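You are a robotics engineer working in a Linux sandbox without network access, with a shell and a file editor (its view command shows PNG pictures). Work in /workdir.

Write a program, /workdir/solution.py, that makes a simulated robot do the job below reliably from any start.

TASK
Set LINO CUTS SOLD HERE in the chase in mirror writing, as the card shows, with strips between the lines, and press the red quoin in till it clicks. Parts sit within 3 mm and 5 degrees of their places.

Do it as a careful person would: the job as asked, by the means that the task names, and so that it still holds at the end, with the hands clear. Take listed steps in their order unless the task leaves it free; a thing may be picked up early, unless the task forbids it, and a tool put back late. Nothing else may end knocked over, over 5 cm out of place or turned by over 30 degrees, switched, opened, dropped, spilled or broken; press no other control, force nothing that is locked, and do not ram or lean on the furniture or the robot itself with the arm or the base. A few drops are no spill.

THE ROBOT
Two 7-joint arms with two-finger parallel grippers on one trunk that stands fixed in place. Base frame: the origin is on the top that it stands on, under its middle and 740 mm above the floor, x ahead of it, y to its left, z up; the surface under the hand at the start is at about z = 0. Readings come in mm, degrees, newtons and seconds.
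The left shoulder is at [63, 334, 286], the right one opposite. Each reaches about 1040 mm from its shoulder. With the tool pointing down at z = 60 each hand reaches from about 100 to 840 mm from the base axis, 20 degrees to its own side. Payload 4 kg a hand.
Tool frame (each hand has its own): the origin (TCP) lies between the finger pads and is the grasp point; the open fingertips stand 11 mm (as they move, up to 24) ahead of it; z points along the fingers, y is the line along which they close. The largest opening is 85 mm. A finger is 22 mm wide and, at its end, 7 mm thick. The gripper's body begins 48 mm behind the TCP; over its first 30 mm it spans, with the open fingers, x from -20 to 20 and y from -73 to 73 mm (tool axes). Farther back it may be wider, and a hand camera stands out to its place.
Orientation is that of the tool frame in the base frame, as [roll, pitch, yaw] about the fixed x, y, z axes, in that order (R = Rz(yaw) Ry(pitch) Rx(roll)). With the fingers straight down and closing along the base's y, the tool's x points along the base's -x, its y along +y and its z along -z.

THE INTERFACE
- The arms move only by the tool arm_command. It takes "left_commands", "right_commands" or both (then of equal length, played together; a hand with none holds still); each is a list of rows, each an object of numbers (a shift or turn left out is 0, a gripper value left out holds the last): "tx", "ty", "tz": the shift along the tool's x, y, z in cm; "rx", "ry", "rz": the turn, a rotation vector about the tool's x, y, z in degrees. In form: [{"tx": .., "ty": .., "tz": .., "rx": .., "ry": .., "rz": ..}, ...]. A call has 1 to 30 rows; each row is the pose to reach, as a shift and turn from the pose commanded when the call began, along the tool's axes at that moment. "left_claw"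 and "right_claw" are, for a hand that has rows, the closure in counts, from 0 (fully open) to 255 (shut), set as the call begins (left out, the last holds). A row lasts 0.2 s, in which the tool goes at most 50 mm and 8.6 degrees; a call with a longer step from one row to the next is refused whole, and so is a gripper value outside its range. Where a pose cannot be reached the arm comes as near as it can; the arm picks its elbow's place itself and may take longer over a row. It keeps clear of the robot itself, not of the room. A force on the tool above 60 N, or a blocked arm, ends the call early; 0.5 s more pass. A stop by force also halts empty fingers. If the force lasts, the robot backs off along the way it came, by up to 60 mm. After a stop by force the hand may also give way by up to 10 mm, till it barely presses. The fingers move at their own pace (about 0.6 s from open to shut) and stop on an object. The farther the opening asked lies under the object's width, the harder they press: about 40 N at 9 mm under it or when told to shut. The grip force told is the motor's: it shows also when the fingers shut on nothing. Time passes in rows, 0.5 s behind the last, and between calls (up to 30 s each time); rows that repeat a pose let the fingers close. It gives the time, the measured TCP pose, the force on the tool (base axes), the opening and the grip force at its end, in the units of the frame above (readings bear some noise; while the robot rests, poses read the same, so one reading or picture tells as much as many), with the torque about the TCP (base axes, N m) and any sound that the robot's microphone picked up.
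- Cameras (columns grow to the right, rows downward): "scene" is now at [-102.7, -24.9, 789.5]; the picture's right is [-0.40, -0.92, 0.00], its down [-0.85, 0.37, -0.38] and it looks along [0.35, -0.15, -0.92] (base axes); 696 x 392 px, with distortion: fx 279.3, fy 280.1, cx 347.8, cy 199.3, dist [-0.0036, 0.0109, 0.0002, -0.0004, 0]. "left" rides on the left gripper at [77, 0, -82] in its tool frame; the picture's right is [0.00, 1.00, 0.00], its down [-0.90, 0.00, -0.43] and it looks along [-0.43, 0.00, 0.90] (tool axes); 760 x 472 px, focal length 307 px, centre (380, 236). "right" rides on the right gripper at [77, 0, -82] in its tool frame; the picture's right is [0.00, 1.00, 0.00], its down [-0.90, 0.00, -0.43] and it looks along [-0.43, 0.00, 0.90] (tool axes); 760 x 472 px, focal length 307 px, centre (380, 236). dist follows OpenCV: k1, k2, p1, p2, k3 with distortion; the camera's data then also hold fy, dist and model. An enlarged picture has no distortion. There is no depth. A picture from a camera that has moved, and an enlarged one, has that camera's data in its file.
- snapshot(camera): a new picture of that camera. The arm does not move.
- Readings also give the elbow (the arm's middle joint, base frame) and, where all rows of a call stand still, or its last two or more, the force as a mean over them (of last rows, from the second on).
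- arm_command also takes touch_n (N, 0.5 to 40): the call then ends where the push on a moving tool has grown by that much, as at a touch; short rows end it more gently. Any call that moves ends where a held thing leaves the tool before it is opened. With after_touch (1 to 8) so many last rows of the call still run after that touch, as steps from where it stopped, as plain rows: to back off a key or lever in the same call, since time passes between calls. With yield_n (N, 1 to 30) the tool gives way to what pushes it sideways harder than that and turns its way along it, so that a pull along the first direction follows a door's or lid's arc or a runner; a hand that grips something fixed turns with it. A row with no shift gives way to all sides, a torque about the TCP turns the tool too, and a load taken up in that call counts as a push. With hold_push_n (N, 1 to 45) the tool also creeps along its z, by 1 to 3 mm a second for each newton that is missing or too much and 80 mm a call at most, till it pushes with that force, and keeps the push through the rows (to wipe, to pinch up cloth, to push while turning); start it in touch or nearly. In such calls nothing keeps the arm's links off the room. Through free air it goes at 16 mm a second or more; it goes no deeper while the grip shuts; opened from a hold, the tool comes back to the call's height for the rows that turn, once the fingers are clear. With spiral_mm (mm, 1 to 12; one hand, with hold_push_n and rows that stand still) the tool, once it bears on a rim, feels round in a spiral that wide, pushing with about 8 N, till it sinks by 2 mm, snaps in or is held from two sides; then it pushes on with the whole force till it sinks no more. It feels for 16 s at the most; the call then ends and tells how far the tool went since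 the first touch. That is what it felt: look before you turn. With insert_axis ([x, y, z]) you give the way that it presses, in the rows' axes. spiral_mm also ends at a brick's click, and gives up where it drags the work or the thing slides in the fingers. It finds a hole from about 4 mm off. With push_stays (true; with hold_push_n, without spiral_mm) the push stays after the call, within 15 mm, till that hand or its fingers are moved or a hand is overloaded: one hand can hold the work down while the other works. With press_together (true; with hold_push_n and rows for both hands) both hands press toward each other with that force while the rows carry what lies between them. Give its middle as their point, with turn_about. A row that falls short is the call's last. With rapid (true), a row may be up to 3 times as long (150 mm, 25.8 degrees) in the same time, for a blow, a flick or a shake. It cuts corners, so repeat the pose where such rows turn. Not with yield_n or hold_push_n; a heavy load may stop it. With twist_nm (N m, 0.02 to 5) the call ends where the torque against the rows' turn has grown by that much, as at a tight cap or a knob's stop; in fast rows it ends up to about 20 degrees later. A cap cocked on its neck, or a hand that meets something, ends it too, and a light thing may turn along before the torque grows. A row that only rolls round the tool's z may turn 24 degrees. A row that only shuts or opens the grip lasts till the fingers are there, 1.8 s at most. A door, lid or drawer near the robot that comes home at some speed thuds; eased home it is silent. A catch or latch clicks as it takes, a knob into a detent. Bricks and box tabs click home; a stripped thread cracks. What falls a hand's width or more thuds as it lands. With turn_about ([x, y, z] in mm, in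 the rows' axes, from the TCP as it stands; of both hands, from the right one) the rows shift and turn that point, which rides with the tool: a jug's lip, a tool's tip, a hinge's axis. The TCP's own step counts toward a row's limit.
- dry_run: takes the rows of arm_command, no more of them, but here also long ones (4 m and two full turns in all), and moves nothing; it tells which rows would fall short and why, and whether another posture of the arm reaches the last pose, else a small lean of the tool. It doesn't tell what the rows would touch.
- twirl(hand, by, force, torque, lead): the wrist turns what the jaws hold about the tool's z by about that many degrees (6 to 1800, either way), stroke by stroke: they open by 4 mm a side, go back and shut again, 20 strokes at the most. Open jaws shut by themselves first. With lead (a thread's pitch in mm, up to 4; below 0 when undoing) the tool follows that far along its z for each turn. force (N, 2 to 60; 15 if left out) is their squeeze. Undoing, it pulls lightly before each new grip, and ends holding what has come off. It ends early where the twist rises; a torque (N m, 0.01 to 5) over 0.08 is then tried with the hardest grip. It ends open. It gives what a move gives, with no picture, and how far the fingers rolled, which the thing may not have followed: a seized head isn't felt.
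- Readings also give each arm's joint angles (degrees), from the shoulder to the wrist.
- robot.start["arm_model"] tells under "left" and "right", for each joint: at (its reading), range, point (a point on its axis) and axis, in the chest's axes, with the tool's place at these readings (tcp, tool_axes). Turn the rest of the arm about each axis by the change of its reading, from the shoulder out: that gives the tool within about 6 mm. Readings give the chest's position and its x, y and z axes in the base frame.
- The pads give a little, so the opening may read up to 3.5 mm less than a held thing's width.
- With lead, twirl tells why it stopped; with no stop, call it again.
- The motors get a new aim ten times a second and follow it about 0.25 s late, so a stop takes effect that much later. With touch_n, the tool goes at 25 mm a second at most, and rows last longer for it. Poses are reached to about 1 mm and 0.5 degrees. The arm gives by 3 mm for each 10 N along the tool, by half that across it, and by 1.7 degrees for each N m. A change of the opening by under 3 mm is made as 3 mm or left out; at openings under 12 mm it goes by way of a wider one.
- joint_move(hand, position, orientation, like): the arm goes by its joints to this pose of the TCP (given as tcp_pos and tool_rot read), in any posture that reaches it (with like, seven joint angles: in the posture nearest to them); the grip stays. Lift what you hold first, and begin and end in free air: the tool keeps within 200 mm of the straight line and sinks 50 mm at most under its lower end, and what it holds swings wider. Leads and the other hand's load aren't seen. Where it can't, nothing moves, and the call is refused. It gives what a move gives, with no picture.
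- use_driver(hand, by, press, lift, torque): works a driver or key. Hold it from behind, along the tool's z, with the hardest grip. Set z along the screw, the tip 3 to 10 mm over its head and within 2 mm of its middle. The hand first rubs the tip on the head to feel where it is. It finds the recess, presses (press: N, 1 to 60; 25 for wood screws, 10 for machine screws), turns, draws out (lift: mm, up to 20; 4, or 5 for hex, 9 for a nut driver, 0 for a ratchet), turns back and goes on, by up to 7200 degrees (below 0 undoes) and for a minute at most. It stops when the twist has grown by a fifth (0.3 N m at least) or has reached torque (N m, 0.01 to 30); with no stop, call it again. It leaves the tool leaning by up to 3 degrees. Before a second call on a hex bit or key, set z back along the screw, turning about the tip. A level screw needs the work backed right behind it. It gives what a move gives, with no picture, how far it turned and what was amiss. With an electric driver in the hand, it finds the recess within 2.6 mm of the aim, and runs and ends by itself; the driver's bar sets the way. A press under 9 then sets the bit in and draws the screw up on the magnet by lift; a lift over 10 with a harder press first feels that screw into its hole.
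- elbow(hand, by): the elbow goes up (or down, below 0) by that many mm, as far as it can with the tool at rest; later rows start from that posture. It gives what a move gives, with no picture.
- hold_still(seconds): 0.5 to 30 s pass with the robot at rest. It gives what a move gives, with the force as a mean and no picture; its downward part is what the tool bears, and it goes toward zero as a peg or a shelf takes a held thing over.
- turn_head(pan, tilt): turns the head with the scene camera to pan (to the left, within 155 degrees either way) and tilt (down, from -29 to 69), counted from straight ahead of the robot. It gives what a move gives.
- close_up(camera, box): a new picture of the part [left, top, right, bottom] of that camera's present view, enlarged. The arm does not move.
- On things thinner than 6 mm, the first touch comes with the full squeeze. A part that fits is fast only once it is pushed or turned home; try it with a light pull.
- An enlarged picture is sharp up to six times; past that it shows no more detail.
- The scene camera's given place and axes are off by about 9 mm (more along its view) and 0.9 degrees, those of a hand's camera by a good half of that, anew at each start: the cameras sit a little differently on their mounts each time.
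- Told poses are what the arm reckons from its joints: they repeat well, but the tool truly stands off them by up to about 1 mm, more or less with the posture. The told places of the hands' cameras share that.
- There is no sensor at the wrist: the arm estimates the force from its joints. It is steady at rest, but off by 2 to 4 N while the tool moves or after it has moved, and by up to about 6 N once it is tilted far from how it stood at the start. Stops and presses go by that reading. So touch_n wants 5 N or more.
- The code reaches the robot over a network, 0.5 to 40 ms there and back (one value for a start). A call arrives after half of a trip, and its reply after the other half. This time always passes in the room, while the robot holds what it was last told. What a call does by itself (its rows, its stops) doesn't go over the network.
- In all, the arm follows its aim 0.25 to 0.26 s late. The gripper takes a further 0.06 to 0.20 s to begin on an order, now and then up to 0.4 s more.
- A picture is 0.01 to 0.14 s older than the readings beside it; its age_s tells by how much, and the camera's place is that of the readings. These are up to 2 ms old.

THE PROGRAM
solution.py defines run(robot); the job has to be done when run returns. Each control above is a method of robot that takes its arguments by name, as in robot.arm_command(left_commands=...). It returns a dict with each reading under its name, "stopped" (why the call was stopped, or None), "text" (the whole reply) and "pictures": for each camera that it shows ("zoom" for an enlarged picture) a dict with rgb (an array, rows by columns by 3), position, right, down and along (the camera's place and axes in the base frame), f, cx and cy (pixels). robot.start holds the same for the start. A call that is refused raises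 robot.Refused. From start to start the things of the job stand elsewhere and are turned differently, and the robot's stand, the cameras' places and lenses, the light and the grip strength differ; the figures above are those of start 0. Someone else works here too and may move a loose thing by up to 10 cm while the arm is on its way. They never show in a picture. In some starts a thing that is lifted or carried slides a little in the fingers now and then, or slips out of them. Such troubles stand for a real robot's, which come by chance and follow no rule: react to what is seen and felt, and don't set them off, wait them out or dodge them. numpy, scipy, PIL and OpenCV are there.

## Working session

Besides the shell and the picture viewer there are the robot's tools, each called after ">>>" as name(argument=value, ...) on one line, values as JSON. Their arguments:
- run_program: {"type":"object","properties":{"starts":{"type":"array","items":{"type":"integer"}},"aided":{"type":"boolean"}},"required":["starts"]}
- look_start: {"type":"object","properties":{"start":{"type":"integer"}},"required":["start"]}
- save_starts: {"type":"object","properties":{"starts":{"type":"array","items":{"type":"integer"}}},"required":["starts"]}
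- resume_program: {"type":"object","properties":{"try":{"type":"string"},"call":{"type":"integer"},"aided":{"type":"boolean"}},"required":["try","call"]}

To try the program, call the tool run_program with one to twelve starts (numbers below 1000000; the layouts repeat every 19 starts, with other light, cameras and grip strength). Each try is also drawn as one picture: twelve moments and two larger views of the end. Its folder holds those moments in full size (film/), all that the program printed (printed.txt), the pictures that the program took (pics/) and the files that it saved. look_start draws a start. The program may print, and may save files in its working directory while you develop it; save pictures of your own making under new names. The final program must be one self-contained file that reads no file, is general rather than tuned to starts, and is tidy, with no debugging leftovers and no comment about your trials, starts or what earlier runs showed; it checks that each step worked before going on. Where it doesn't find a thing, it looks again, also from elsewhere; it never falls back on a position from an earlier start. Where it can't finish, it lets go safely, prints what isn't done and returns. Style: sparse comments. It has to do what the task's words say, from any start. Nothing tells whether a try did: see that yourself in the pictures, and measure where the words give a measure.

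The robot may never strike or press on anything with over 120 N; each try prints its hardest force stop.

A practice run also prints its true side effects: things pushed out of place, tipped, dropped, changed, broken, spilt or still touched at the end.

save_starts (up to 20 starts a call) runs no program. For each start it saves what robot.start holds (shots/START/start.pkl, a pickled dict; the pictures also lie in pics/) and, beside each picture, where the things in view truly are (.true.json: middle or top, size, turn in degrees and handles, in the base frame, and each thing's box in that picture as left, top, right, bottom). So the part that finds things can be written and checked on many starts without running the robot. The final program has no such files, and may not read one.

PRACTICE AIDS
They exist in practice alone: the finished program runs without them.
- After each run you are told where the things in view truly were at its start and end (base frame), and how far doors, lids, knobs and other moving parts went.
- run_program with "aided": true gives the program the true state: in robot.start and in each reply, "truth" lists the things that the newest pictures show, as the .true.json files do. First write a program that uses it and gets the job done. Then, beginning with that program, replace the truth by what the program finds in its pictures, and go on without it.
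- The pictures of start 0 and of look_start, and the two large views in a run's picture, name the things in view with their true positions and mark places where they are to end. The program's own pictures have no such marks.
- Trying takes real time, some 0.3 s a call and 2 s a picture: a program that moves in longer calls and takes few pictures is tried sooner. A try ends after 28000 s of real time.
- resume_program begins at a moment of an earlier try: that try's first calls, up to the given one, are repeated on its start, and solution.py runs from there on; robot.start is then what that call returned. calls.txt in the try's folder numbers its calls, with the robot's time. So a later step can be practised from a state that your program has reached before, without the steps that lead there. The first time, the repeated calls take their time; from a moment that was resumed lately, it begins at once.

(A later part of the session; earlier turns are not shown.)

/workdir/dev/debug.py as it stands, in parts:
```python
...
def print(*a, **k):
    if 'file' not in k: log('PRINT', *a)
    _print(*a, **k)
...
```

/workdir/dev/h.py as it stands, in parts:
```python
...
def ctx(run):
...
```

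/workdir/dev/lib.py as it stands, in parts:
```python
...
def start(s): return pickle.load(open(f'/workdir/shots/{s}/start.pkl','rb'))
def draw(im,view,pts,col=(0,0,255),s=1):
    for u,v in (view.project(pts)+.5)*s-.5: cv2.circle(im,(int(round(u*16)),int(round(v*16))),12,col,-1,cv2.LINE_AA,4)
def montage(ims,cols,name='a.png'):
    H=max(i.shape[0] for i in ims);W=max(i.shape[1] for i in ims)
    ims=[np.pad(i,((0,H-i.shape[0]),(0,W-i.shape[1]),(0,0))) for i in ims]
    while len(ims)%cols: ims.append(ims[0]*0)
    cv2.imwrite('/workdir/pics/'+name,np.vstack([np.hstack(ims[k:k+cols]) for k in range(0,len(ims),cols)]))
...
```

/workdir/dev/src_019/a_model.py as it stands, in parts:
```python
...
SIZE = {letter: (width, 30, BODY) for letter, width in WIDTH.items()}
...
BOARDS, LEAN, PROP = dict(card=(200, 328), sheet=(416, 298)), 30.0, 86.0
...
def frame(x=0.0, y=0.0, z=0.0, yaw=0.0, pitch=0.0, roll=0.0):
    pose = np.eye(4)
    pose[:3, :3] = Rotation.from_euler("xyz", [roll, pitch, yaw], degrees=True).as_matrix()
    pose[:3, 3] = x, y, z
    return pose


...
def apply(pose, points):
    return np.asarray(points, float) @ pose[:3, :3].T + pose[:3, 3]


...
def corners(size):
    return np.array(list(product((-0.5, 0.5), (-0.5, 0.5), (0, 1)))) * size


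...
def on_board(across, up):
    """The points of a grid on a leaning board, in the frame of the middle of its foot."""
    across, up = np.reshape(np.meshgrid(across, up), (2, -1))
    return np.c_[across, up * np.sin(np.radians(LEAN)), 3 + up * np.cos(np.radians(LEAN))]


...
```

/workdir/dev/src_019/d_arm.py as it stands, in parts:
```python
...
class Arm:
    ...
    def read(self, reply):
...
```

```bash
cd /workdir; python3 - <<'EOF'
exec(open('dev/h.py').read())
C=ctx('019_start8')
ims=[]
print([ (c,C['M'][c][-14:]) for c in C['M'] if 108<=c<=123])
for c in (112,113):
    v,t=C['view'](c); im=np.clip(v.rgb,0,255).astype(np.uint8)[:,:,::-1].copy()
    for n,p in C['B'].items():
        w,h=BOARDS[n]; draw(im,v,apply(p,on_board((-w/2,w/2),np.arange(0,h,8)))); draw(im,v,apply(p,on_board(np.arange(-w/2,w/2,8),(0,))))
    draw(im,v,apply(frame(545,-382,0,60),corners(SIZE['I'])),(255,0,0))
    ims.append(im)
montage(ims,2)
print([ (j['range']) for j in start(0)['arm_model']['right']['joints']] if 'joints' in start(0)['arm_model']['right'] else start(0)['arm_model']['right'])
EOF
sed -n '/approach right I/,/approach ->/p' runs/019_start8/log.txt | head -12 | cut -c1-200
```

```text
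[(108, '/133_scene.png'), (112, '/137_right.png'), (113, '/138_right.png'), (117, '/143_scene.png'), (118, 's/144_zoom.png'), (119, '/145_scene.png'), (122, '/148_right.png'), (123, '/149_right.png')]
{'at': [-7.4, 23.75, 33.56, 81.15, -13.14, 79.09, -138.8], 'range': [[-175.0, 175.0], [-126.0, 126.0], [-175.0, 175.0], [2.0, 145.0], [-175.0, 175.0], [-117.0, 117.0], [-175.0, 175.0]], 'point': [[60.0, -330.0, -128.3], [59.3, -335.3, 0.0], [142.5, -352.6, 192.6], [230.4, -358.6, 383.8], [388.2, -488.5, 342.6], [466.6, -556.9, 322.4], [466.5, -556.5, 154.9]], 'axis': [[0.0, 0.0, 1.0], [0.1287, 0.9917, 0.0], [-0.3993, 0.0518, -0.9153], [0.6091, 0.7613, -0.2226], [-0.7385, 0.6467, 0.1908], [0.6588, 0.7523, 0.0006], [0.0008, -0.0014, 1.0]], 'slides': [False, False, False, False, False, False, False], 'tcp': [466.4, -556.3, 12.9], 'tool_axes': [[-1.0, 0.0003, 0.0008], [0.0003, 1.0, 0.0014], [-0.0008, 0.0014, -1.0]]}
[108 246s] approach right I [ 545.1 -382.3    0.    60.1] tool [ 543. -373.   34.   76.  -22.   -4.] open 54
[109 249s]     r 13 {'right_claw': 94} [430.6, -407.9, 234.1] [-178.8, -4.3, -61.0] F [-0.7, -0.1, 0.9] gap 53.5 q [  9  12  23 108  -3  57 -46] 
[110 250s]     r 12 {'right_claw': 94} [542.7, -373.4, 75.3] [-170.0, -20.0, -106.0] F [0.9, -1.9, 1.8] gap 54.0 q [  32   44   37  103   -4   37 -105] 
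[111 251s]     elbow [  23   41   22  102   14   38 -121] [543.1, -373.8, 75.3] 
[112 252s] look_around right
[113 254s] look_around -> 18 E(257,-476,-85) T(189,-437,53) D(367,-372,25) S(200,-255,92) H(311,-251,137) O(74,-233,12) U(359,-11,78) C(139,42,157) E(248,104,62) N(159,146,73) R(427,241,104) S(336,283
[113 254s] approach -> False [ 545.1 -382.3    0.    60.1]
[119 265s] approach right I [ 545.9 -382.5    0.    59. ] tool [ 544. -374.   34.   75.  -22.   -4.] open 54
[120 268s]     r 14 {'right_claw': 94} [440.3, -395.9, 236.4] [-178.6, -4.9, -60.7] F [-0.6, -0.3, 1.9] gap 53.5 q [ -4  12   4 107   2  57 -54] 
[121 270s]     r 13 {'right_claw': 94} [543.4, -374.0, 75.3] [-170.1, -20.1, -106.7] F [0.5, -2.5, 2.9] gap 53.5 q [  22   41   21  102   14   38 -122] 
[122 271s] look_around right
[123 272s] look_around -> 18 E(257,-476,-85) T(189,-437,53) D(367,-372,25) S(200,-255,92) H(311,-251,137) O(74,-233,12) U(359,-11,78) C(139,42,157) E(248,104,62) N(159,146,73) R(427,241,104) S(336,283
```

View /workdir/pics/a.png

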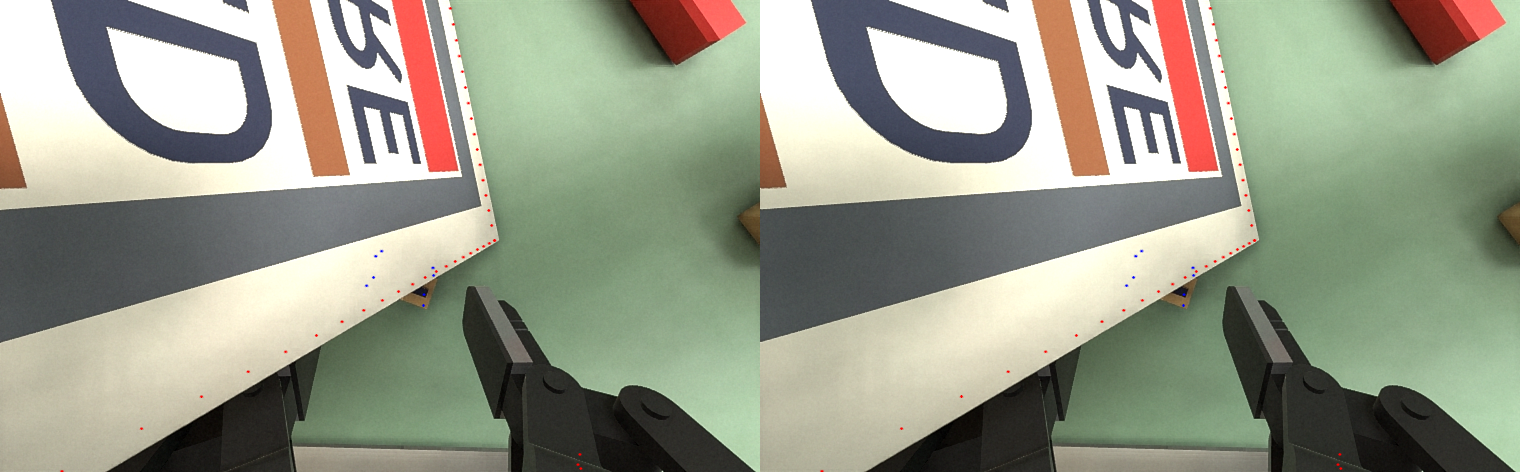

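```bash
cd /workdir; for s in 6 14 15 16; do echo == $s; grep -B14 -E "PRINT Trying again: the (I|fingers)" runs/019_start$s/log.txt | cut -c1-200; done
```

```text
== 6
[77 161s]     r 17 {'right_claw': 94} [149.6, -86.3, 78.5] [-180.0, 0.0, 73.9] F [0.0, -1.0, 0.2] gap 54.4 q [ 53  22 -21 138  20  23 -18] 
[78 164s] approach -> True [146.1 -91.8   0.   73.6]
[79 165s]     r 3  [147.4, -86.2, 65.4] [-180.0, 0.0, 73.8] F [-0.3, -0.7, -0.1] gap 54.4 q [ 56  24 -18 139  23  19 -20] 
[80 166s]     r 8 {'touch_n': 8} [147.5, -86.1, 36.7] [180.0, 0.0, 73.4] F [-0.1, -0.4, -0.5] gap 54.0 q [ 62  29 -11 140  27  12 -24] 
[81 167s]     r 3 {'right_claw': 201} [147.5, -86.1, 36.7] [180.0, 0.0, 73.4] F [-0.1, -0.5, -0.6] gap 30.0 q [ 62  29 -11 140  27  12 -24] 
[81 167s] place I
[82 168s]   HELD first I [ 0.39 10.3   0.   -0.   -0.   -0.06] [0.81]
[83 169s]     r 5  [147.3, -86.6, 78.4] [-180.0, 0.0, 73.3] F [-0.1, 0.4, -0.4] gap 30.0 q [ 53  22 -21 138  20  23 -18] 
[84 172s]     r 11  [487.9, 43.7, 77.9] [-180.0, 0.2, 91.9] F [0.3, -1.8, -0.7] gap 30.0 q [ 27  51 -27  76  25  58  34] 
[85 174s]     elbow [36 48 -9 77  9 55 45] [488.1, 44.1, 78.7] 
[86 176s]     r 11  [397.6, 127.6, 79.5] [-179.8, -0.1, 99.8] F [0.2, -0.2, 1.0] gap 30.0 q [ 48  48 -10  77   9  56  40] 
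[88 178s]   HELD later I [-0.06  0.06  0.08  0.04  0.09  0.07] [0.75, 0.74, 0.0, 0.17, 0.17, 0.0, 0.0, 0.0]
[89 179s]     r 3  [398.9, 127.2, 66.8] [-179.8, -0.1, 99.7] F [-0.3, 0.5, 1.1] gap 30.0 q [ 48  49 -10  77   9  54  40] 
[90 181s]     r 17 {'touch_n': 12} [399.0, 127.8, 54.8] [-179.8, -0.1, 99.7] F [-1.9, 2.2, 1.6] gap 30.0 q [ 48  50 -10  78   9  53  40] {'stopped': "stopped in row 10 (right hand): the force on the t
[90 181s] PRINT Trying again: the I met something on its way in.
== 14
[84 171s]     l 11 {'left_claw': 94} [280.3, -16.3, 72.8] [-179.9, 0.0, 13.1] F [0.0, 2.1, 0.1] gap 54.0 q [ 61  33   5 112  -5  36 -66] 
[85 173s]     l 10 {'left_claw': 94} [240.3, -121.7, 78.6] [180.0, -0.3, -48.5] F [0.9, 0.6, -0.7] gap 54.0 q [ 61  40 -11  96  10  45 -28] 
[86 175s] approach -> True [ 235.2 -117.9    0.   131.8]
[87 175s]     l 3  [238.6, -121.6, 65.0] [180.0, -0.2, -48.5] F [-0.1, 0.3, -0.1] gap 54.0 q [ 61  41 -11  97  11  43 -29] 
[88 177s]     l 8 {'touch_n': 8} [238.9, -122.4, 36.7] [180.0, 0.2, -48.2] F [0.3, 0.3, 0.6] gap 54.0 q [ 62  44 -10  97  11  40 -29] 
[89 178s]     l 3 {'left_claw': 201} [238.9, -122.5, 36.8] [180.0, 0.2, -48.2] F [0.3, 0.2, 1.0] gap 30.0 q [ 62  44 -10  97  11  40 -29] 
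[89 178s] place I
[90 178s]   HELD first I [-0.19 -7.17 -0.   -0.   -0.   -0.05] [0.62]
[91 180s]     l 5  [238.5, -122.2, 79.5] [179.9, 0.1, -48.2] F [0.3, 0.2, -0.6] gap 30.0 q [ 61  40 -11  96  10  45 -28] 
[92 183s]     l 12  [384.9, 87.5, 79.3] [-179.9, 0.3, 34.5] F [0.3, 0.2, -0.7] gap 30.0 q [ 44  32  10 113  -9  36 -62] 
[93 185s]     l 11  [334.8, 141.3, 78.8] [-179.9, 0.3, 90.0] F [0.0, 0.5, -0.2] gap 30.0 q [  53   27   26  126  -23   31 -100] 
[95 187s]   HELD later I [ 0.04  0.23  0.13  0.12 -0.09 -0.01] [0.8, 0.17, 0.17, 0.17, 0.0, 0.0, 0.0, 0.0]
[96 188s]     l 3  [335.4, 140.8, 66.0] [-179.9, 0.2, 90.0] F [0.0, 0.3, 0.7] gap 30.0 q [ 52  29  24 127 -25  29 -99] 
[97 190s]     l 17 {'touch_n': 12} [334.7, 140.5, 54.3] [179.9, 0.0, 90.1] F [-0.3, 0.3, 0.4] gap 30.0 q [ 51  30  23 128 -26  26 -98] {'stopped': "stopped in row 9 (left hand): the force on the tool 
[97 190s] PRINT Trying again: the I met something on its way in.
--
[112 217s]     l 12 {'left_claw': 1} [250.4, 152.2, 145.3] [-179.9, 0.0, -15.1] F [0.5, 1.3, 1.0] gap 85.2 q [ 19  11 -28 132   8  39 -37] 
[113 218s]   SET L [-0.31 -0.27 -0.14] 0.99 
[113 218s] look_around left
[114 219s] look_around -> 19 O(257,-240,110) D(154,-181,84) T(401,-145,96) E(344,-50,151) L(113,-24,-99) C(200,-7,73) O(228,41,99) H(153,251,84) S(238,264,155) S(421,318,126) N(317,393,148) U(283,555,
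[114 219s] take_stock -> done 1
[114 219s] approach left I [350.  25.   0.  90.] tool [350.  20.  37.  90.   0.   0.] open 54
[115 221s]     l 12 {'left_claw': 94} [350.6, 19.9, 78.5] [179.9, 0.0, -89.7] F [0.4, 1.2, 0.7] gap 54.0 q [ 22  40 -37 108  34  44  12] 
[116 222s]     elbow [ 42  34  -6 108   5  38  38] [350.9, 19.5, 78.7] 
[117 224s] approach -> True [343.3  25.2   0.   90.3]
[118 225s]     l 3  [344.1, 19.8, 64.4] [179.9, 0.1, -89.6] F [-0.3, 1.1, 0.5] gap 54.0 q [ 43  35  -6 110   6  35  37] 
[119 226s]     l 8 {'touch_n': 8} [343.6, 20.2, 36.5] [179.9, 0.1, -89.6] F [-0.9, 1.3, 1.1] gap 54.0 q [ 44  38  -5 111   6  31  36] 
[120 227s]     l 3 {'left_claw': 201} [343.6, 20.2, 36.5] [179.9, 0.1, -89.6] F [-0.7, 1.5, 1.3] gap 30.0 q [ 44  38  -5 111   6  31  36] 
[120 227s] place I
[121 228s]   HELD first I [ 0.  0.  0. -0. -0.  0.] [0.0]
[121 228s] PRINT Trying again: the I does not sit well in the fingers.
== 15
[110 218s]   HELD later I [ 0.12 -0.27 -0.08 -0.12 -0.19  0.02] [0.8, 0.81, 0.0, 0.0, 0.0, 0.0, 0.0, 0.0]
[111 219s]     l 3  [397.6, -163.6, 67.7] [179.9, 0.2, -89.7] F [-0.5, 1.0, 1.7] gap 30.0 q [ 47  54 -19  69  18  60  23] 
[112 222s]     l 17 {'touch_n': 12} [400.9, -166.0, 43.6] [179.8, 0.4, -89.7] F [-1.0, 0.8, 1.4] gap 30.0 q [ 47  56 -18  69  18  58  23] 
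[113 223s]     l 3 {'left_claw': 142} [400.7, -166.9, 43.7] [179.8, -0.1, -89.7] F [-0.4, -0.1, 1.1] gap 37.9 q [ 47  56 -18  69  18  57  23] 
[114 224s]     l 3  [400.3, -167.3, 64.9] [179.8, -0.1, -89.7] F [-0.8, -0.9, -1.2] gap 37.9 q [ 46  55 -19  68  17  60  23] 
[115 225s]   SET I [-0.97 -3.89  0.03] 1.0 NO
[116 227s]     l 13 {'left_claw': 1} [369.1, -150.5, 116.9] [180.0, -14.9, -29.7] F [-0.5, -1.3, 0.4] gap 85.3 q [ 63  38   3  92  10  38 -38] 
[117 228s]   SET I [-0.37 -4.15  0.2 ] 0.99 NO
[118 230s]     l 11 {'left_claw': 1} [406.3, -150.4, 116.5] [-180.0, -7.4, -93.2] F [-0.2, 0.0, -0.2] gap 85.3 q [ 39  47 -24  76  16  54  30] 
[119 230s]     elbow [ 42  46 -17  77  10  53  34] [406.2, -150.3, 116.6] 
[120 232s]     l 11 {'left_claw': 1} [441.1, -150.3, 116.2] [-179.8, -15.0, -150.0] F [-0.9, -1.5, -0.3] gap 85.3 q [ 30  58 -36  58  16  72  93] 
[121 233s]     elbow [ 44  54  -1  59 -14  72 110] [440.8, -150.5, 116.4] 
[122 234s]   SET I [-0.52 -3.93  0.23] 1.0 NO
[123 235s]     l 12  [400.3, -167.8, 80.0] [179.9, -0.2, -89.9] F [0.2, -0.7, -0.4] gap 85.3 q [ 65  52  19  69 -18  61  46] 
[123 235s] PRINT Trying again: the I does not sit in its place.
--
[199 379s]   HELD later I [-0.09  0.02 -0.09  0.02 -0.   -0.03] [0.51, 0.5, 0.0, 0.25, 0.25, 0.0, 0.0, 0.0]
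[200 381s]     r 3  [396.0, -160.5, 66.9] [-179.7, 0.3, 90.3] F [-0.9, 1.2, 0.1] gap 30.0 q [ 11  33 -21 118  21  33  43] 
[201 384s]     r 17 {'touch_n': 12} [399.3, -164.1, 43.8] [-179.7, 0.3, 90.3] F [-0.6, 1.4, 0.6] gap 30.0 q [ 12  36 -19 118  23  30  42] 
[202 386s]     r 3 {'right_claw': 142} [398.6, -164.2, 43.3] [-179.8, 0.3, 90.2] F [-0.2, 1.2, 0.3] gap 37.9 q [ 12  36 -19 118  23  29  42] 
[203 386s]     r 3  [399.3, -163.8, 65.5] [-179.8, 0.2, 90.2] F [-0.7, 1.6, -0.5] gap 37.9 q [ 11  34 -21 117  22  33  43] 
[204 387s]   SET I [-1.59 -5.13 -0.3 ] 0.93 NO
[205 389s]     r 12 {'right_claw': 1} [441.6, -191.7, 116.5] [-180.0, -15.1, 150.0] F [-0.4, 1.9, -0.4] gap 85.3 q [-18  45 -50  99  23  60 112] 
[206 390s]     elbow [ -3  37 -23  99   3  57 131] [441.5, -191.5, 116.6] 
[207 391s]   SET I [ 0. -0. -0.] 0.0 NO
[208 392s]     elbow [  3  35 -13 100  -4  57 138] [441.6, -191.7, 116.7] 
[209 393s]     r 11 {'right_claw': 1} [415.9, -183.4, 121.0] [-173.7, -2.4, 83.3] F [0.2, 0.2, -1.3] gap 85.3 q [ 24  28   7 110 -11  48  74] 
[210 394s]     r 10 {'right_claw': 1} [394.2, -177.7, 123.2] [-180.0, 0.2, 30.1] F [-1.1, 0.5, -0.2] gap 85.3 q [ 42  24  23 117 -14  42  20] 
[211 395s]   SET I [ 0.  0. -0.] 0.0 NO
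[212 397s]     r 11  [399.4, -163.6, 80.2] [-179.7, 0.5, 90.1] F [-2.0, 0.4, 0.2] gap 85.3 q [ 30  30   5 117  -4  34  68] 
[212 397s] PRINT Trying again: the I does not sit in its place.
== 16
[93 195s]     l 17 {'touch_n': 12} [380.5, 93.4, 43.3] [180.0, 0.0, 83.6] F [-1.3, 1.2, 2.3] gap 29.9 q [ 55  38  26 116 -30  33 -91] 
[94 196s]     l 3 {'left_claw': 142} [380.4, 93.4, 43.2] [180.0, 0.0, 83.6] F [-0.2, 0.9, 0.9] gap 38.0 q [ 55  38  26 116 -30  33 -91] 
[95 197s]     l 3  [380.7, 93.5, 64.9] [179.9, 0.0, 83.6] F [-0.6, 0.9, -0.3] gap 38.0 q [ 57  35  29 115 -28  36 -93] 
[96 198s]   SET L [-0.21 -0.16  0.25] 0.64 
[96 198s] approach left I [ 230.  -140.3    0.    21.8] tool [ 225. -142.   37.   22.    0.   -0.] open 54
[97 198s]     elbow [  50   34   19  115  -19   34 -102] [380.9, 93.4, 64.7] 
[98 201s]     l 18 {'left_claw': 94} [297.8, -31.5, 71.9] [179.7, 0.0, -45.0] F [0.9, 1.3, 0.8] gap 53.9 q [ 46  36 -15 107  14  38 -24] 
[99 203s]     l 17 {'left_claw': 94} [225.1, -142.2, 79.7] [179.9, 0.1, -158.2] F [-0.2, 2.0, 1.3] gap 53.9 q [ 46  49 -43  92  39  55  56] 
[100 204s]     elbow [ 60  42 -17  93  15  48  75] [224.7, -141.8, 79.3] 
[101 205s] approach -> True [ 230.9 -139.     0.    21.7]
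[102 206s]     l 3  [225.6, -140.4, 64.7] [180.0, 0.1, -158.1] F [0.0, -0.1, 2.4] gap 53.9 q [ 60  43 -16  94  16  46  74] 
[103 207s]     l 8 {'touch_n': 8} [225.8, -140.8, 36.8] [179.9, 0.1, -158.2] F [0.2, 1.4, 2.3] gap 53.9 q [ 61  46 -16  94  17  42  74] 
[104 208s]     l 3 {'left_claw': 201} [225.8, -140.8, 36.8] [179.9, 0.1, -158.2] F [0.2, 1.5, 2.4] gap 18.0 q [ 61  46 -16  94  17  42  74] 
[105 209s]     l 3 {'left_claw': 94} [225.9, -140.8, 36.8] [179.9, 0.1, -158.2] F [0.2, 1.4, 2.4] gap 53.9 q [ 61  46 -16  94  17  42  74] 
[105 209s] PRINT Trying again: the fingers did not close squarely on the I.
```

```bash
cd /workdir; grep -E "HELD first I|approach ->" runs/019_start15/log.txt | head -12; python3 - <<'EOF'
exec(open('dev/h.py').read())
ims=[]
for run,calls in (('019_start6',(82,)),('019_start14',(90,121)),('019_start15',(104,193)),('019_start16',(101,))):
    C=ctx(run)
    for c in calls:
        c=min(C['M'],key=lambda k:abs(k-c)); print(run,c)
        v,t=C['view'](c); im=np.clip(v.rgb,0,255).astype(np.uint8)[:,:,::-1].copy(); ims.append(cv2.resize(im,None,fx=.8,fy=.8))
montage(ims,3)
EOF
```

```text
[81 174s] approach -> True [457.  -52.1   0.  -47.4]
[100 199s] approach -> True [ 225.1 -256.6    0.    32.7]
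[104 204s]   HELD first I [-0.49  4.45  0.   -0.   -0.   -0.56] [0.93]
[177 345s] approach -> True [ 403.2 -193.    26.    90. ]
[191 367s] approach -> True [ 199.   -29.6   -0.  -119.1]
[195 371s]   HELD first I [ 2.7   5.8   0.   -0.    0.    0.53] [0.53]
[270 511s] approach -> False [ 403.9 -168.7   21.   -20. ]
[277 528s] approach -> False [ 399.  -191.4   33.    12. ]
[283 548s] approach -> False [ 400.2 -171.2   18.   -94. ]
[289 570s] approach -> False [ 398.4 -185.1   30.   -90. ]
[295 588s] approach -> True [ 399.8 -182.1   30.   -88. ]
[319 638s] approach -> False [ 399.4 -182.6   37.    90. ]
019_start6 82
019_start14 90
019_start14 121
019_start15 104
019_start15 191
019_start16 101
```

View /workdir/pics/a.png

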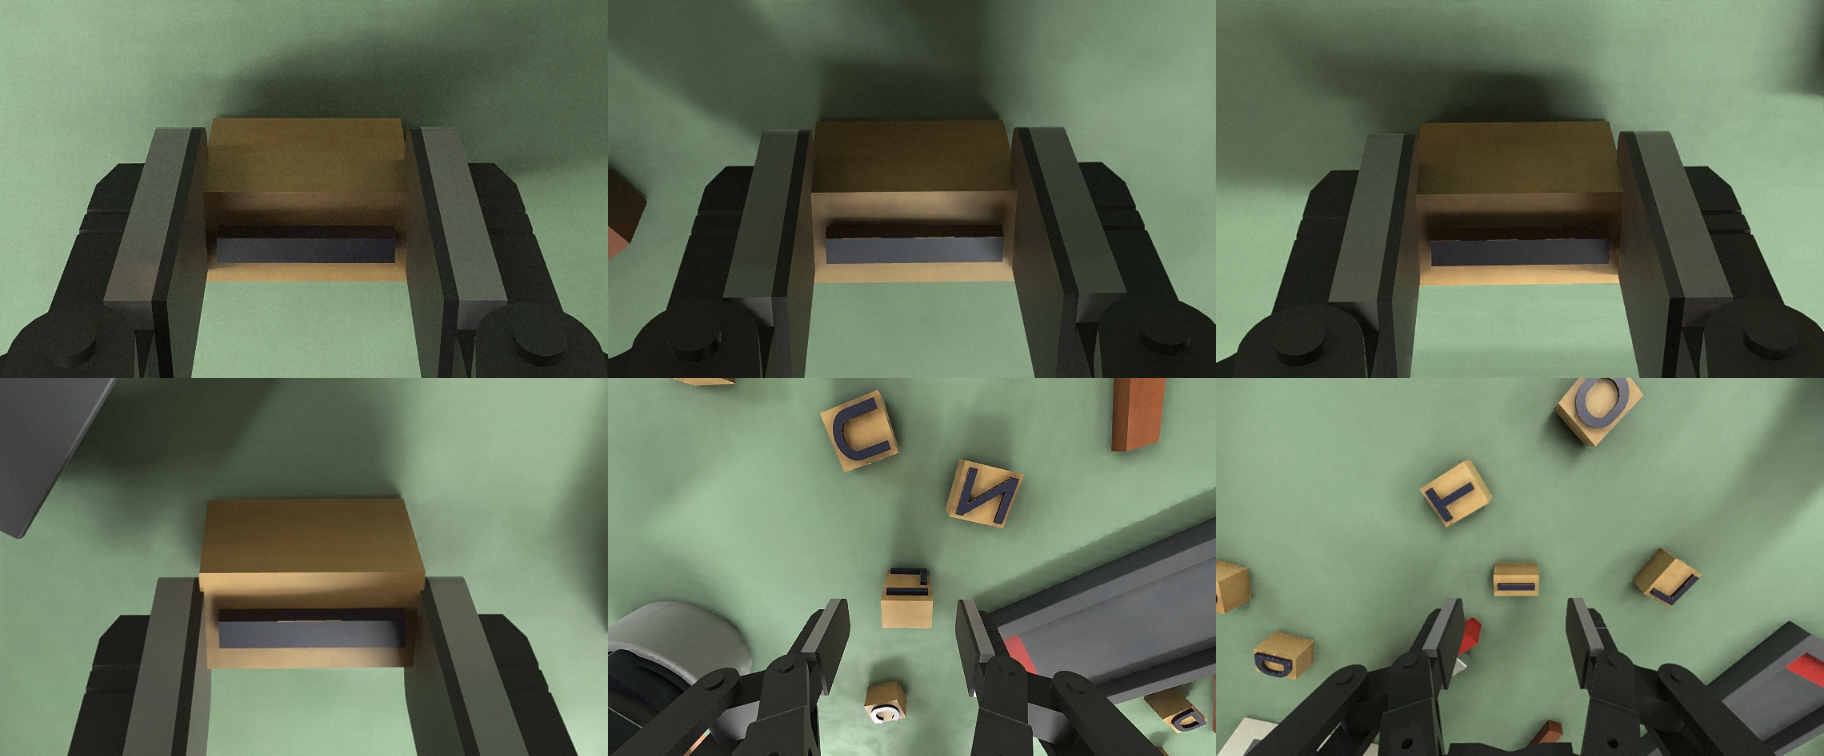

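```bash
cd /workdir; diff dev/src_018/d_arm.py dev/src/d_arm.py | head -30; grep -h "HELD first I" runs/01[5-9]*/log.txt | cut -c1-120 | head -60; sed -n '/\[105 /,/\[125 /p' runs/019_start16/log.txt | grep -vE "^\[[0-9]+ [0-9]+s\]     " | cut -c1-420
```

```text
114c114
<             pose, share = view.fit(edges, self.tool @ held.pose, (3, 2, 1, 0.6), (5, 5, 0, 0, 0, 5))
---
>             pose, share = fit_part(view, held.kind, self.tool @ held.pose, (3, 2, 1, 0.6))
144c144
<         """Stops to try on a way: round the shoulder, back the way the hand came, and then at random."""
---
>         """Stops to try on a way: round the shoulder, round the chase, back the way the hand came, and at random."""
148a149,153
>         if self.held:
>             places = apply(self.room.chase, list(product((-105, 0, 105), (self.room.filled_to() - 50, -150, 180), [0])))[:, :2]
>             legs = np.linalg.norm(places[:, None] - [start[:2], end[:2]], axis=2)
>             for index in np.argsort(legs.sum(1)):
>                 yield np.r_[places[index], (start + legs[index, 0] / legs[index].sum() * (end - start))[2:]]
156,157c161,162
<     def route(self, goal, opening=None):
<         """The states at the corners of a free way to the goal; None if there is none."""
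---
>     def route(self, goal, opening, shunned=()):
>         """The states at the corners of a free way to the goal that carries nothing over what is shunned; or None."""
163c168,173
<         allowed = np.minimum(clearances(self.side, [self.aim, goal], hand, obstacles).min(0), 0) - 1
---
> 
>         def gaps(poses):
>             aside = [box_distance(apply(inverse, poses[:, :3, 3]), low, high) - margin for inverse, low, high, margin in shunned]
>             return np.column_stack([clearances(self.side, poses, hand, obstacles), *aside])
> 
>         allowed = np.minimum(gaps(np.array([self.aim, goal])).min(0), 0) - 1
166c176
[115 165s]   HELD first I [ 0.7   0.43  0.    0.    0.   -0.07] [0.97]
[102 140s]   HELD first I [ 0.03 -0.64  0.    0.   -0.   -0.03] [1.0]
[271 319s]   HELD first I [-0.09  0.37  0.   -0.    0.    0.02] [1.0]
[113 171s]   HELD first I [ 0.24 -0.63  0.    0.    0.   -0.98] [0.94]
[106 153s]   HELD first I [ 0.63 -0.18  0.   -0.    0.    0.84] [0.95]
[82 112s]   HELD first I [-0.27  0.13  0.    0.   -0.    0.22] [1.0]
[99 111s]   HELD first I [-0.07 -1.03  0.    0.    0.   -0.5 ] [1.0]
[93 118s]   HELD first I [ 0.42  0.49  0.   -0.    0.    0.04] [1.0]
[95 128s]   HELD first I [ 0.16 -0.76  0.   -0.    0.   -1.37] [1.0]
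[128 174s]   HELD first I [ 0.2   0.43  0.   -0.    0.   -0.15] [0.93]
[101 139s]   HELD first I [ 0.74  0.41  0.   -0.    0.    0.09] [0.91]
[95 125s]   HELD first I [-0.25  0.83  0.   -0.   -0.   -1.09] [1.0]
[82 141s]   HELD first I [ 0.19 -0.15  0.    0.   -0.   -0.06] [0.83]
[77 132s]   HELD first I [ 0.46  0.12  0.   -0.    0.    0.21] [1.0]
[97 156s]   HELD first I [-1.   -0.44  0.   -0.   -0.   -0.21] [1.0]
[94 147s]   HELD first I [-0.32  0.15  0.   -0.   -0.   -0.38] [1.0]
[99 187s]   HELD first I [ 0.4   0.05 -0.    0.   -0.    0.17] [0.76]
[106 178s]   HELD first I [ 0.49 -0.02  0.   -0.   -0.    0.17] [1.0]
[101 173s]   HELD first I [-0.06 -0.22  0.   -0.    0.    0.15] [1.0]
[100 145s]   HELD first I [ 0.05 -0.14  0.   -0.   -0.    0.02] [1.0]
[98 125s]   HELD first I [-0.17  0.1  -0.    0.   -0.    0.6 ] [0.72]
[95 163s]   HELD first I [-0.22  0.29  0.   -0.    0.    0.34] [1.0]
[83 141s]   HELD first I [ 0.66 -0.6   0.   -0.    0.   -0.05] [0.96]
[75 156s]   HELD first I [-0.06 -0.01  0.    0.    0.   -0.11] [1.0]
[90 178s]   HELD first I [-0.19 -7.17 -0.   -0.   -0.   -0.05] [0.62]
[121 228s]   HELD first I [ 0.  0.  0. -0. -0.  0.] [0.0]
[145 264s]   HELD first I [ 0.78  0.53  0.   -0.    0.    0.19] [1.0]
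[104 204s]   HELD first I [-0.49  4.45  0.   -0.   -0.   -0.56] [0.93]
[195 371s]   HELD first I [ 2.7   5.8   0.   -0.    0.    0.53] [0.53]
[367 705s]   HELD first I [-0.22  0.57  0.   -0.   -0.   -0.13] [1.0]
[124 236s]   HELD first I [-0.07 -0.53  0.   -0.    0.    0.09] [1.0]
[112 227s]   HELD first I [-0.08 -0.58  0.    0.   -0.    0.61] [1.0]
[95 190s]   HELD first I [-0.15  0.24  0.   -0.   -0.   -0.21] [1.0]
[121 223s]   HELD first I [0.52 0.5  0.   0.   0.   1.83] [0.99]
[118 263s]   HELD first I [ 0.31 -1.66 -0.   -0.   -0.    0.77] [0.69]
[91 176s]   HELD first I [ 0.46 -0.83  0.    0.   -0.    0.95] [1.0]
[126 261s]   HELD first I [ 0.44 -1.1   0.   -0.    0.   -0.87] [0.99]
[82 168s]   HELD first I [ 0.39 10.3   0.   -0.   -0.   -0.06] [0.81]
[116 224s]   HELD first I [-0.01 -0.09  0.   -0.   -0.    0.14] [0.92]
[105 209s] PRINT Trying again: the fingers did not close squarely on the I.
[105 209s] take_stock 
[105 209s] empty_hand 
[111 218s] look_around scene
[113 220s] look_around -> 19 O(316,-344,2) D(372,-294,-180) T(188,-194,-129) O(117,-139,69) L(191,-40,82) E(123,130,158) U(460,260,-41) N(288,292,9) R(462,349,-142) H(233,363,89) S(321,403,109) C(307,465,-169) strip(434,-38,177) strip(360,318,79) strip(438,434,55) E(436,-174,-68) quoin(326,-188,150,z11,s90) S(116,460,22) I(180,-123,14) unclear []
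[117 228s]   SET L [-0.79  1.16  0.68] 0.7 
[117 228s] look_around left
[118 229s] look_around -> 19 O(316,-344,2) D(372,-294,-180) T(188,-194,-129) O(117,-139,69) L(189,-43,82) E(123,130,158) U(460,260,-41) N(289,294,9) R(462,349,-142) H(235,364,89) S(322,404,109) C(307,465,-169) strip(434,-38,177) strip(361,318,80) strip(438,434,55) E(436,-173,-70) quoin(326,-188,150,z11,s90) S(116,460,22) I(180,-123,14) unclear []
[118 229s] take_stock -> done 1
[118 229s] approach left I [ 179.9 -123.5    0.    13.7] tool [ 175. -125.   37.   14.    0.    0.] open 54
[120 232s] approach -> True [ 180.1 -118.3    0.    13.3]
[123 235s] place I
[124 236s]   HELD first I [-0.07 -0.53  0.   -0.    0.    0.09] [1.0]
```

```bash
cd /workdir; sed -n '/\[123 /,/\[400 /p' runs/019_start15/log.txt | grep -vE "^\[[0-9]+ [0-9]+s\]     " | sed -E 's/ [A-HJKM-Z]\([-0-9,]+\)//g; s/ (strip|quoin)\([^)]*\)//g' | cut -c1-220
```

```text
[123 235s] PRINT Trying again: the I does not sit in its place.
[123 235s] take_stock 
[123 235s] empty_hand 
[128 248s] look_around scene
[129 249s] look_around -> 18 L(165,-557,144) unclear []
[132 255s]   SET L [-0.3   0.24  0.62] 0.75 
[132 255s] look_around left
[133 257s] look_around -> 18 L(165,-557,144) unclear []
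[133 257s] take_stock -> done 1
[133 257s] search ['I']
[135 263s] look_around scene
[136 264s] look_around -> 18 L(165,-557,144) unclear []
[139 269s] look_around left
[140 271s] look_around -> 18 L(165,-557,144) unclear []
[143 279s] look_around right
[144 281s] look_around -> 18 L(165,-557,144) unclear []
[145 283s] look_around right
[146 284s] look_around -> 18 L(165,-557,144) unclear []
[147 286s] look_around right
[148 287s] look_around -> 18 L(165,-557,144) unclear []
[149 289s] look_around right
[150 290s] look_around -> 18 L(165,-557,144) unclear []
[151 292s] look_around right
[153 295s] identify_stray wood [ 390.5 -168.5   12. ]
[153 296s] look_around -> 18 L(165,-557,144) unclear [[390.0, -168.0]]
[154 298s] look_around right
[155 300s] look_around -> 18 L(165,-557,144) unclear []
[156 302s] look_around right
[157 303s] look_around -> 18 L(165,-557,144) unclear []
[158 305s] look_around right
[159 308s] look_around -> 18 L(165,-557,144) unclear []
[161 311s] look_around right
[164 314s] identify_stray wood [-80.5 -96.5  12. ]
[164 314s] identify_stray wood [-80.5  68.5  12. ]
[164 314s] look_around -> 18 L(165,-557,144) unclear [[-80.0, -96.0], [-80.0, 68.0]]
[165 316s] look_around right
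[167 319s] identify_stray wood [ -80.5 -177.5   12. ]
[167 319s] identify_stray wood [ -80.5 -138.5   12. ]
[167 319s] identify_stray wood [-80.5 -78.5  12. ]
[167 319s] look_around -> 18 L(166,-556,144) unclear [[-80.0, -178.0], [-80.0, -138.0], [-80.0, -78.0]]
[168 322s] look_around right
[170 325s] identify_stray wood [ 402.5 -168.5   12. ]
[170 326s] identify_stray -> I [ 405.2 -203.    26.    90. ] slant 90
[170 326s] look_around -> 19 L(166,-556,144) I(405,-203,90,z26,s90) unclear []
[170 326s] fetch I
[172 334s] approach right I [ 405.2 -203.    26.    90. ] tool [ 405. -175.   43.   90.  -45.    0.] open 54
[177 345s] approach -> True [ 403.2 -193.    26.    90. ]
[180 349s] put_down 
[189 365s] put_down -> [ 200.  -25.    0. -120.] slant 0
[189 365s] approach right I [ 200.  -25.    0. -120.] tool [ 203.  -20.   37. -120.    0.    0.] open 54
[191 367s] approach -> True [ 199.   -29.6   -0.  -119.1]
[194 371s] place I
[195 371s]   HELD first I [ 2.7   5.8   0.   -0.    0.    0.53] [0.53]
[199 379s]   HELD later I [-0.09  0.02 -0.09  0.02 -0.   -0.03] [0.51, 0.5, 0.0, 0.25, 0.25, 0.0, 0.0, 0.0]
[204 387s]   SET I [-1.59 -5.13 -0.3 ] 0.93 NO
[207 391s]   SET I [ 0. -0. -0.] 0.0 NO
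[211 395s]   SET I [ 0.  0. -0.] 0.0 NO
[212 397s] PRINT Trying again: the I does not sit in its place.
[212 397s] take_stock 
[212 397s] empty_hand 
[216 403s] look_around scene
[217 405s] look_around -> 18 L(166,-556,144) unclear []
[219 408s]   SET L [ 0.  0. -0.] 0.0 NO
[222 412s]   SET L [-0.44 -6.5  -0.33] 0.25 NO
[226 416s]   SET L [0. 0. 0.] 0.0 NO
[226 416s] look_around right
[228 418s] identify_stray wood [ 396.5 -171.5   12. ]
[228 421s] identify_stray -> L [ 398.8 -172.4   29.    92. ] slant 180
[228 421s] look_around -> 19 L(166,-556,144) L(399,-172,92,z29,s180) unclear []
[228 421s] take_stock -> done 0
[228 421s] search ['I']
[232 426s] look_around scene
[233 427s] look_around -> 19 L(166,-556,144) L(399,-172,92,z29,s180) unclear []
[236 432s] look_around right
[237 434s] look_around -> 19 L(166,-556,144) L(399,-183,-90,z30,s90) unclear []
[238 436s] look_around right
[239 438s] look_around -> 19 L(166,-556,144) L(398,-170,90,z29,s180) unclear []
[240 440s] look_around right
[241 443s] look_around -> 19 L(166,-556,144) L(399,-184,94,z30,s90) unclear []
[242 445s] look_around right
[243 447s] look_around -> 19 L(166,-556,144) L(399,-184,94,z30,s90) unclear []
[244 448s] look_around right
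[245 450s] look_around -> 19 L(166,-556,144) L(399,-184,94,z30,s90) unclear []
[246 451s] look_around right
[247 453s] look_around -> 19 L(164,-558,144) L(399,-184,94,z30,s90) unclear []
[248 455s] look_around right
[249 456s] look_around -> 19 L(164,-558,144) L(399,-184,94,z30,s90) unclear []
[250 457s] look_around right
[251 460s] look_around -> 19 L(164,-558,144) L(399,-188,2,z21,s90) unclear []
[252 462s] look_around right
[253 466s] look_around -> 19 L(164,-558,144) L(390,-164,90,z29,s180) unclear []
[255 469s] look_around right
[258 472s] identify_stray wood [ -80.5 -192.5   12. ]
[258 472s] identify_stray wood [ -80.5 -150.5   12. ]
[258 473s] identify_stray wood [-83.5 -90.5  12. ]
[258 473s] look_around -> 19 L(164,-558,144) L(390,-164,90,z29,s180) unclear [[-80.0, -192.0], [-80.0, -150.0], [-84.0, -90.0]]
[259 475s] look_around right
[261 477s] identify_stray wood [ -74.5 -552.5   12. ]
[261 478s] identify_stray wood [ -74.5 -405.5   12. ]
[261 478s] identify_stray wood [ -80.5 -159.5   12. ]
[261 478s] look_around -> 19 L(164,-558,144) L(390,-164,90,z29,s180) unclear [[-74.0, -552.0], [-74.0, -406.0], [-80.0, -160.0]]
[262 480s] look_around right
[264 483s] identify_stray wood [ 399.5 -129.5   12. ]
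[264 484s] identify_stray -> I [ 392.5 -159.9   14.    14. ] slant 90
[264 484s] look_around -> 20 L(164,-558,144) L(390,-164,90,z29,s180) I(393,-160,14,z14,s90) unclear []
[264 484s] fetch L
[266 498s] approach left L [ 389.7 -163.5   29.    90. ] tool [ 378. -164.   39.   -0.   -0.  -30.] open 48
[270 511s] approach -> False [ 403.9 -168.7   21.   -20. ]
[270 511s] fetch L
[274 521s] approach right L [ 403.9 -168.7   21.   -20. ] tool [ 395. -193.   46.   70.   28.  -10.] open 48
[277 528s] approach -> False [ 399.  -191.4   33.    12. ]
[277 528s] fetch L
[280 538s] approach right L [ 399.  -191.4   33.    12. ] tool [ 392. -160.   45.  102.  -59.  -12.] open 48
[283 548s] approach -> False [ 400.2 -171.2   18.   -94. ]
[283 548s] fetch L
[286 559s] approach left L [ 400.2 -171.2   18.   -94. ] tool [ 399. -183.   42.  -94.    0.    0.] open 54
[289 570s] approach -> False [ 398.4 -185.1   30.   -90. ]
[289 570s] fetch L
[292 580s] approach right L [ 398.4 -185.1   30.   -90. ] tool [ 398. -157.   47.   90.  -45.    0.] open 54
[295 588s] approach -> True [ 399.8 -182.1   30.   -88. ]
[298 593s] put_down 
[307 613s] put_down -> [175. -50.   0.  30.] slant 0
[307 613s] fetch I
[311 621s] approach right I [ 399.4 -182.6   37.    90. ] tool [ 399. -150.   49.   90.  -60.    0.] open 54
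[316 633s] look_around right
[319 637s] identify_stray wood [ -80.5 -660.5   12. ]
[319 637s] identify_stray wood [ -77.5 -573.5   12. ]
[319 638s] look_around -> 19 L(164,-558,144) L(175,-50,30) unclear [[-80.0, -660.0], [-78.0, -574.0]]
[319 638s] approach -> False [ 399.4 -182.6   37.    90. ]
[319 638s] search ['I']
[323 646s] look_around scene
[324 647s] look_around -> 19 L(164,-558,144) L(175,-50,30) unclear []
[328 652s] look_around right
[329 653s] look_around -> 19 L(164,-558,144) L(175,-50,30) unclear []
[330 655s] look_around right
[331 656s] look_around -> 19 L(164,-558,144) L(175,-50,30) unclear []
[332 658s] look_around right
[333 659s] look_around -> 19 L(164,-558,144) L(163,-56,-149) unclear []
[335 661s] look_around right
[336 662s] look_around -> 19 L(164,-558,144) L(164,-57,-149) unclear []
[337 664s] look_around right
[338 665s] look_around -> 19 L(164,-558,144) L(164,-57,-149) unclear []
[339 666s] look_around right
[340 668s] look_around -> 19 L(164,-558,144) L(164,-57,-149) unclear []
[341 670s] look_around right
[343 673s] look_around -> 20 L(164,-558,144) L(163,-57,-149) I(180,-47,31) unclear []
[343 673s] approach left L [ 162.6  -57.5    0.  -148.7] tool [ 164.  -57.   37. -149.   -0.    0.] open 54
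[348 683s] approach -> True [ 163.2  -56.6    0.  -149.3]
[351 685s] place L
[352 686s]   HELD first L [ 0.04 -0.59  0.   -0.   -0.   -0.09] [0.65]
[356 693s]   HELD later L [-0.09 -0.03 -0.21 -0.02 -0.   -0.2 ] [0.93, 0.86, 0.29, 0.42, 0.43, 0.34, 0.31, 0.19]
[361 699s]   SET L [-1.27 -0.14 -0.14] 0.73 
[361 699s] approach left I [181.3 -45.7  -0.   30.8] tool [ 177.  -48.   37. -149.   -0.    0.] open 54
[363 701s] approach -> True [181.3 -45.2   0.   30.7]
[366 704s] place I
[367 705s]   HELD first I [-0.22  0.57  0.   -0.   -0.   -0.13] [1.0]
[374 721s]   HELD later I [-0.1  -0.21  0.03 -0.1  -0.07 -0.  ] [1.0, 1.0, 0.0, 0.0, 0.0, 0.0, 0.0, 0.0]
[379 728s]   SET I [-0.98 -0.08  0.01] 1.0 
[379 728s] approach left N [266.1   2.2   0.  137.9] tool [266.   2.  37. 138.  -0.  -0.] open 54
[381 730s] approach -> True [265.5   3.    0.  137.7]
[384 733s] place N
[385 734s]   HELD first N [ 0.26 -0.22  0.   -0.   -0.   -0.05] [0.72]
[391 744s]   HELD later N [-0.22 -0.15  0.06 -0.11 -0.13  0.  ] [0.87, 0.85, 0.12, 0.29, 0.26, 0.08, 0.16, 0.17]
[396 751s]   SET N [-0.89 -0.24 -0.05] 0.85 
[396 751s] approach right O [ 331.3 -568.     0.   121.6] tool [ 331. -568.   37.  122.   -0.    0.] open 54
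```

```bash
cd /workdir; sed -n 58,68p dev/src/b_vision.py; grep -n "with_boards\|off_boards\|stands_on_table\|\.floors\|lies_level" dev/src/*.py | cut -c1-170
```

```text
    def off_boards(self, points):
        """Whether the lines of sight through these points miss the boards, on which the parts are pictured."""
        free, eye = np.ones(points.shape[:-1], bool), self.pose[:3, 3]
        for inverse, low, high, margin in board_boxes(self.boards, 2):
            start, rays = apply(inverse, eye), (points - eye) @ inverse[:3, :3].T + 1e-9
            lengths = np.sort([(np.subtract(low, margin) - start) / rays, (np.add(high, margin) - start) / rays], axis=0)
            enter, leave = lengths[0].max(-1), lengths[1].min(-1)
            free &= (enter > leave) | (leave < 0) | (enter * (eye[2] - points[..., 2]) > eye[2])
        return free

dev/src/a_model.py:192:    def stands_on_table(self):
dev/src/b_vision.py:59:    def off_boards(self, points):
dev/src/b_vision.py:78:    def from_above(self, centre, cells, step, with_boards=True):
dev/src/b_vision.py:85:        seen = sample(self.clear, pixels) * (with_boards or self.off_boards(points))
dev/src/b_vision.py:201:    masks = view.from_above(np.r_[(low + high) / 2, 12], np.ceil((high - low) / 6).astype(int), 3.0, with_boards=False)
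dev/src/b_vision.py:258:    masks = view.from_above(centre, cells + shifts, step, with_boards=False)
dev/src/b_vision.py:288:    if not part.stands_on_table():
dev/src/c_room.py:89:    def lies_level(self, part):
dev/src/c_room.py:93:        return part.stands_on_table() or in_chase and not part.turns_needed()
dev/src/e_plan.py:80:        z = max(height - (11 if part.stands_on_table() else 6), low + 2)
dev/src/f_job.py:99:                or any(part.stands_on_table() and part.distance(point) < 5 for part in self.room.loose))
dev/src/f_job.py:106:                and find_again(view, part, room.floors(part.middle()))]
dev/src/f_job.py:116:        _, share, pose, kind = best_lying(view, kinds, point, room.floors(point))
dev/src/f_job.py:204:        for arm, group in groupby(self.slot_plans(part, slot) if self.room.lies_level(part) else [], lambda plan: plan[1]):
```

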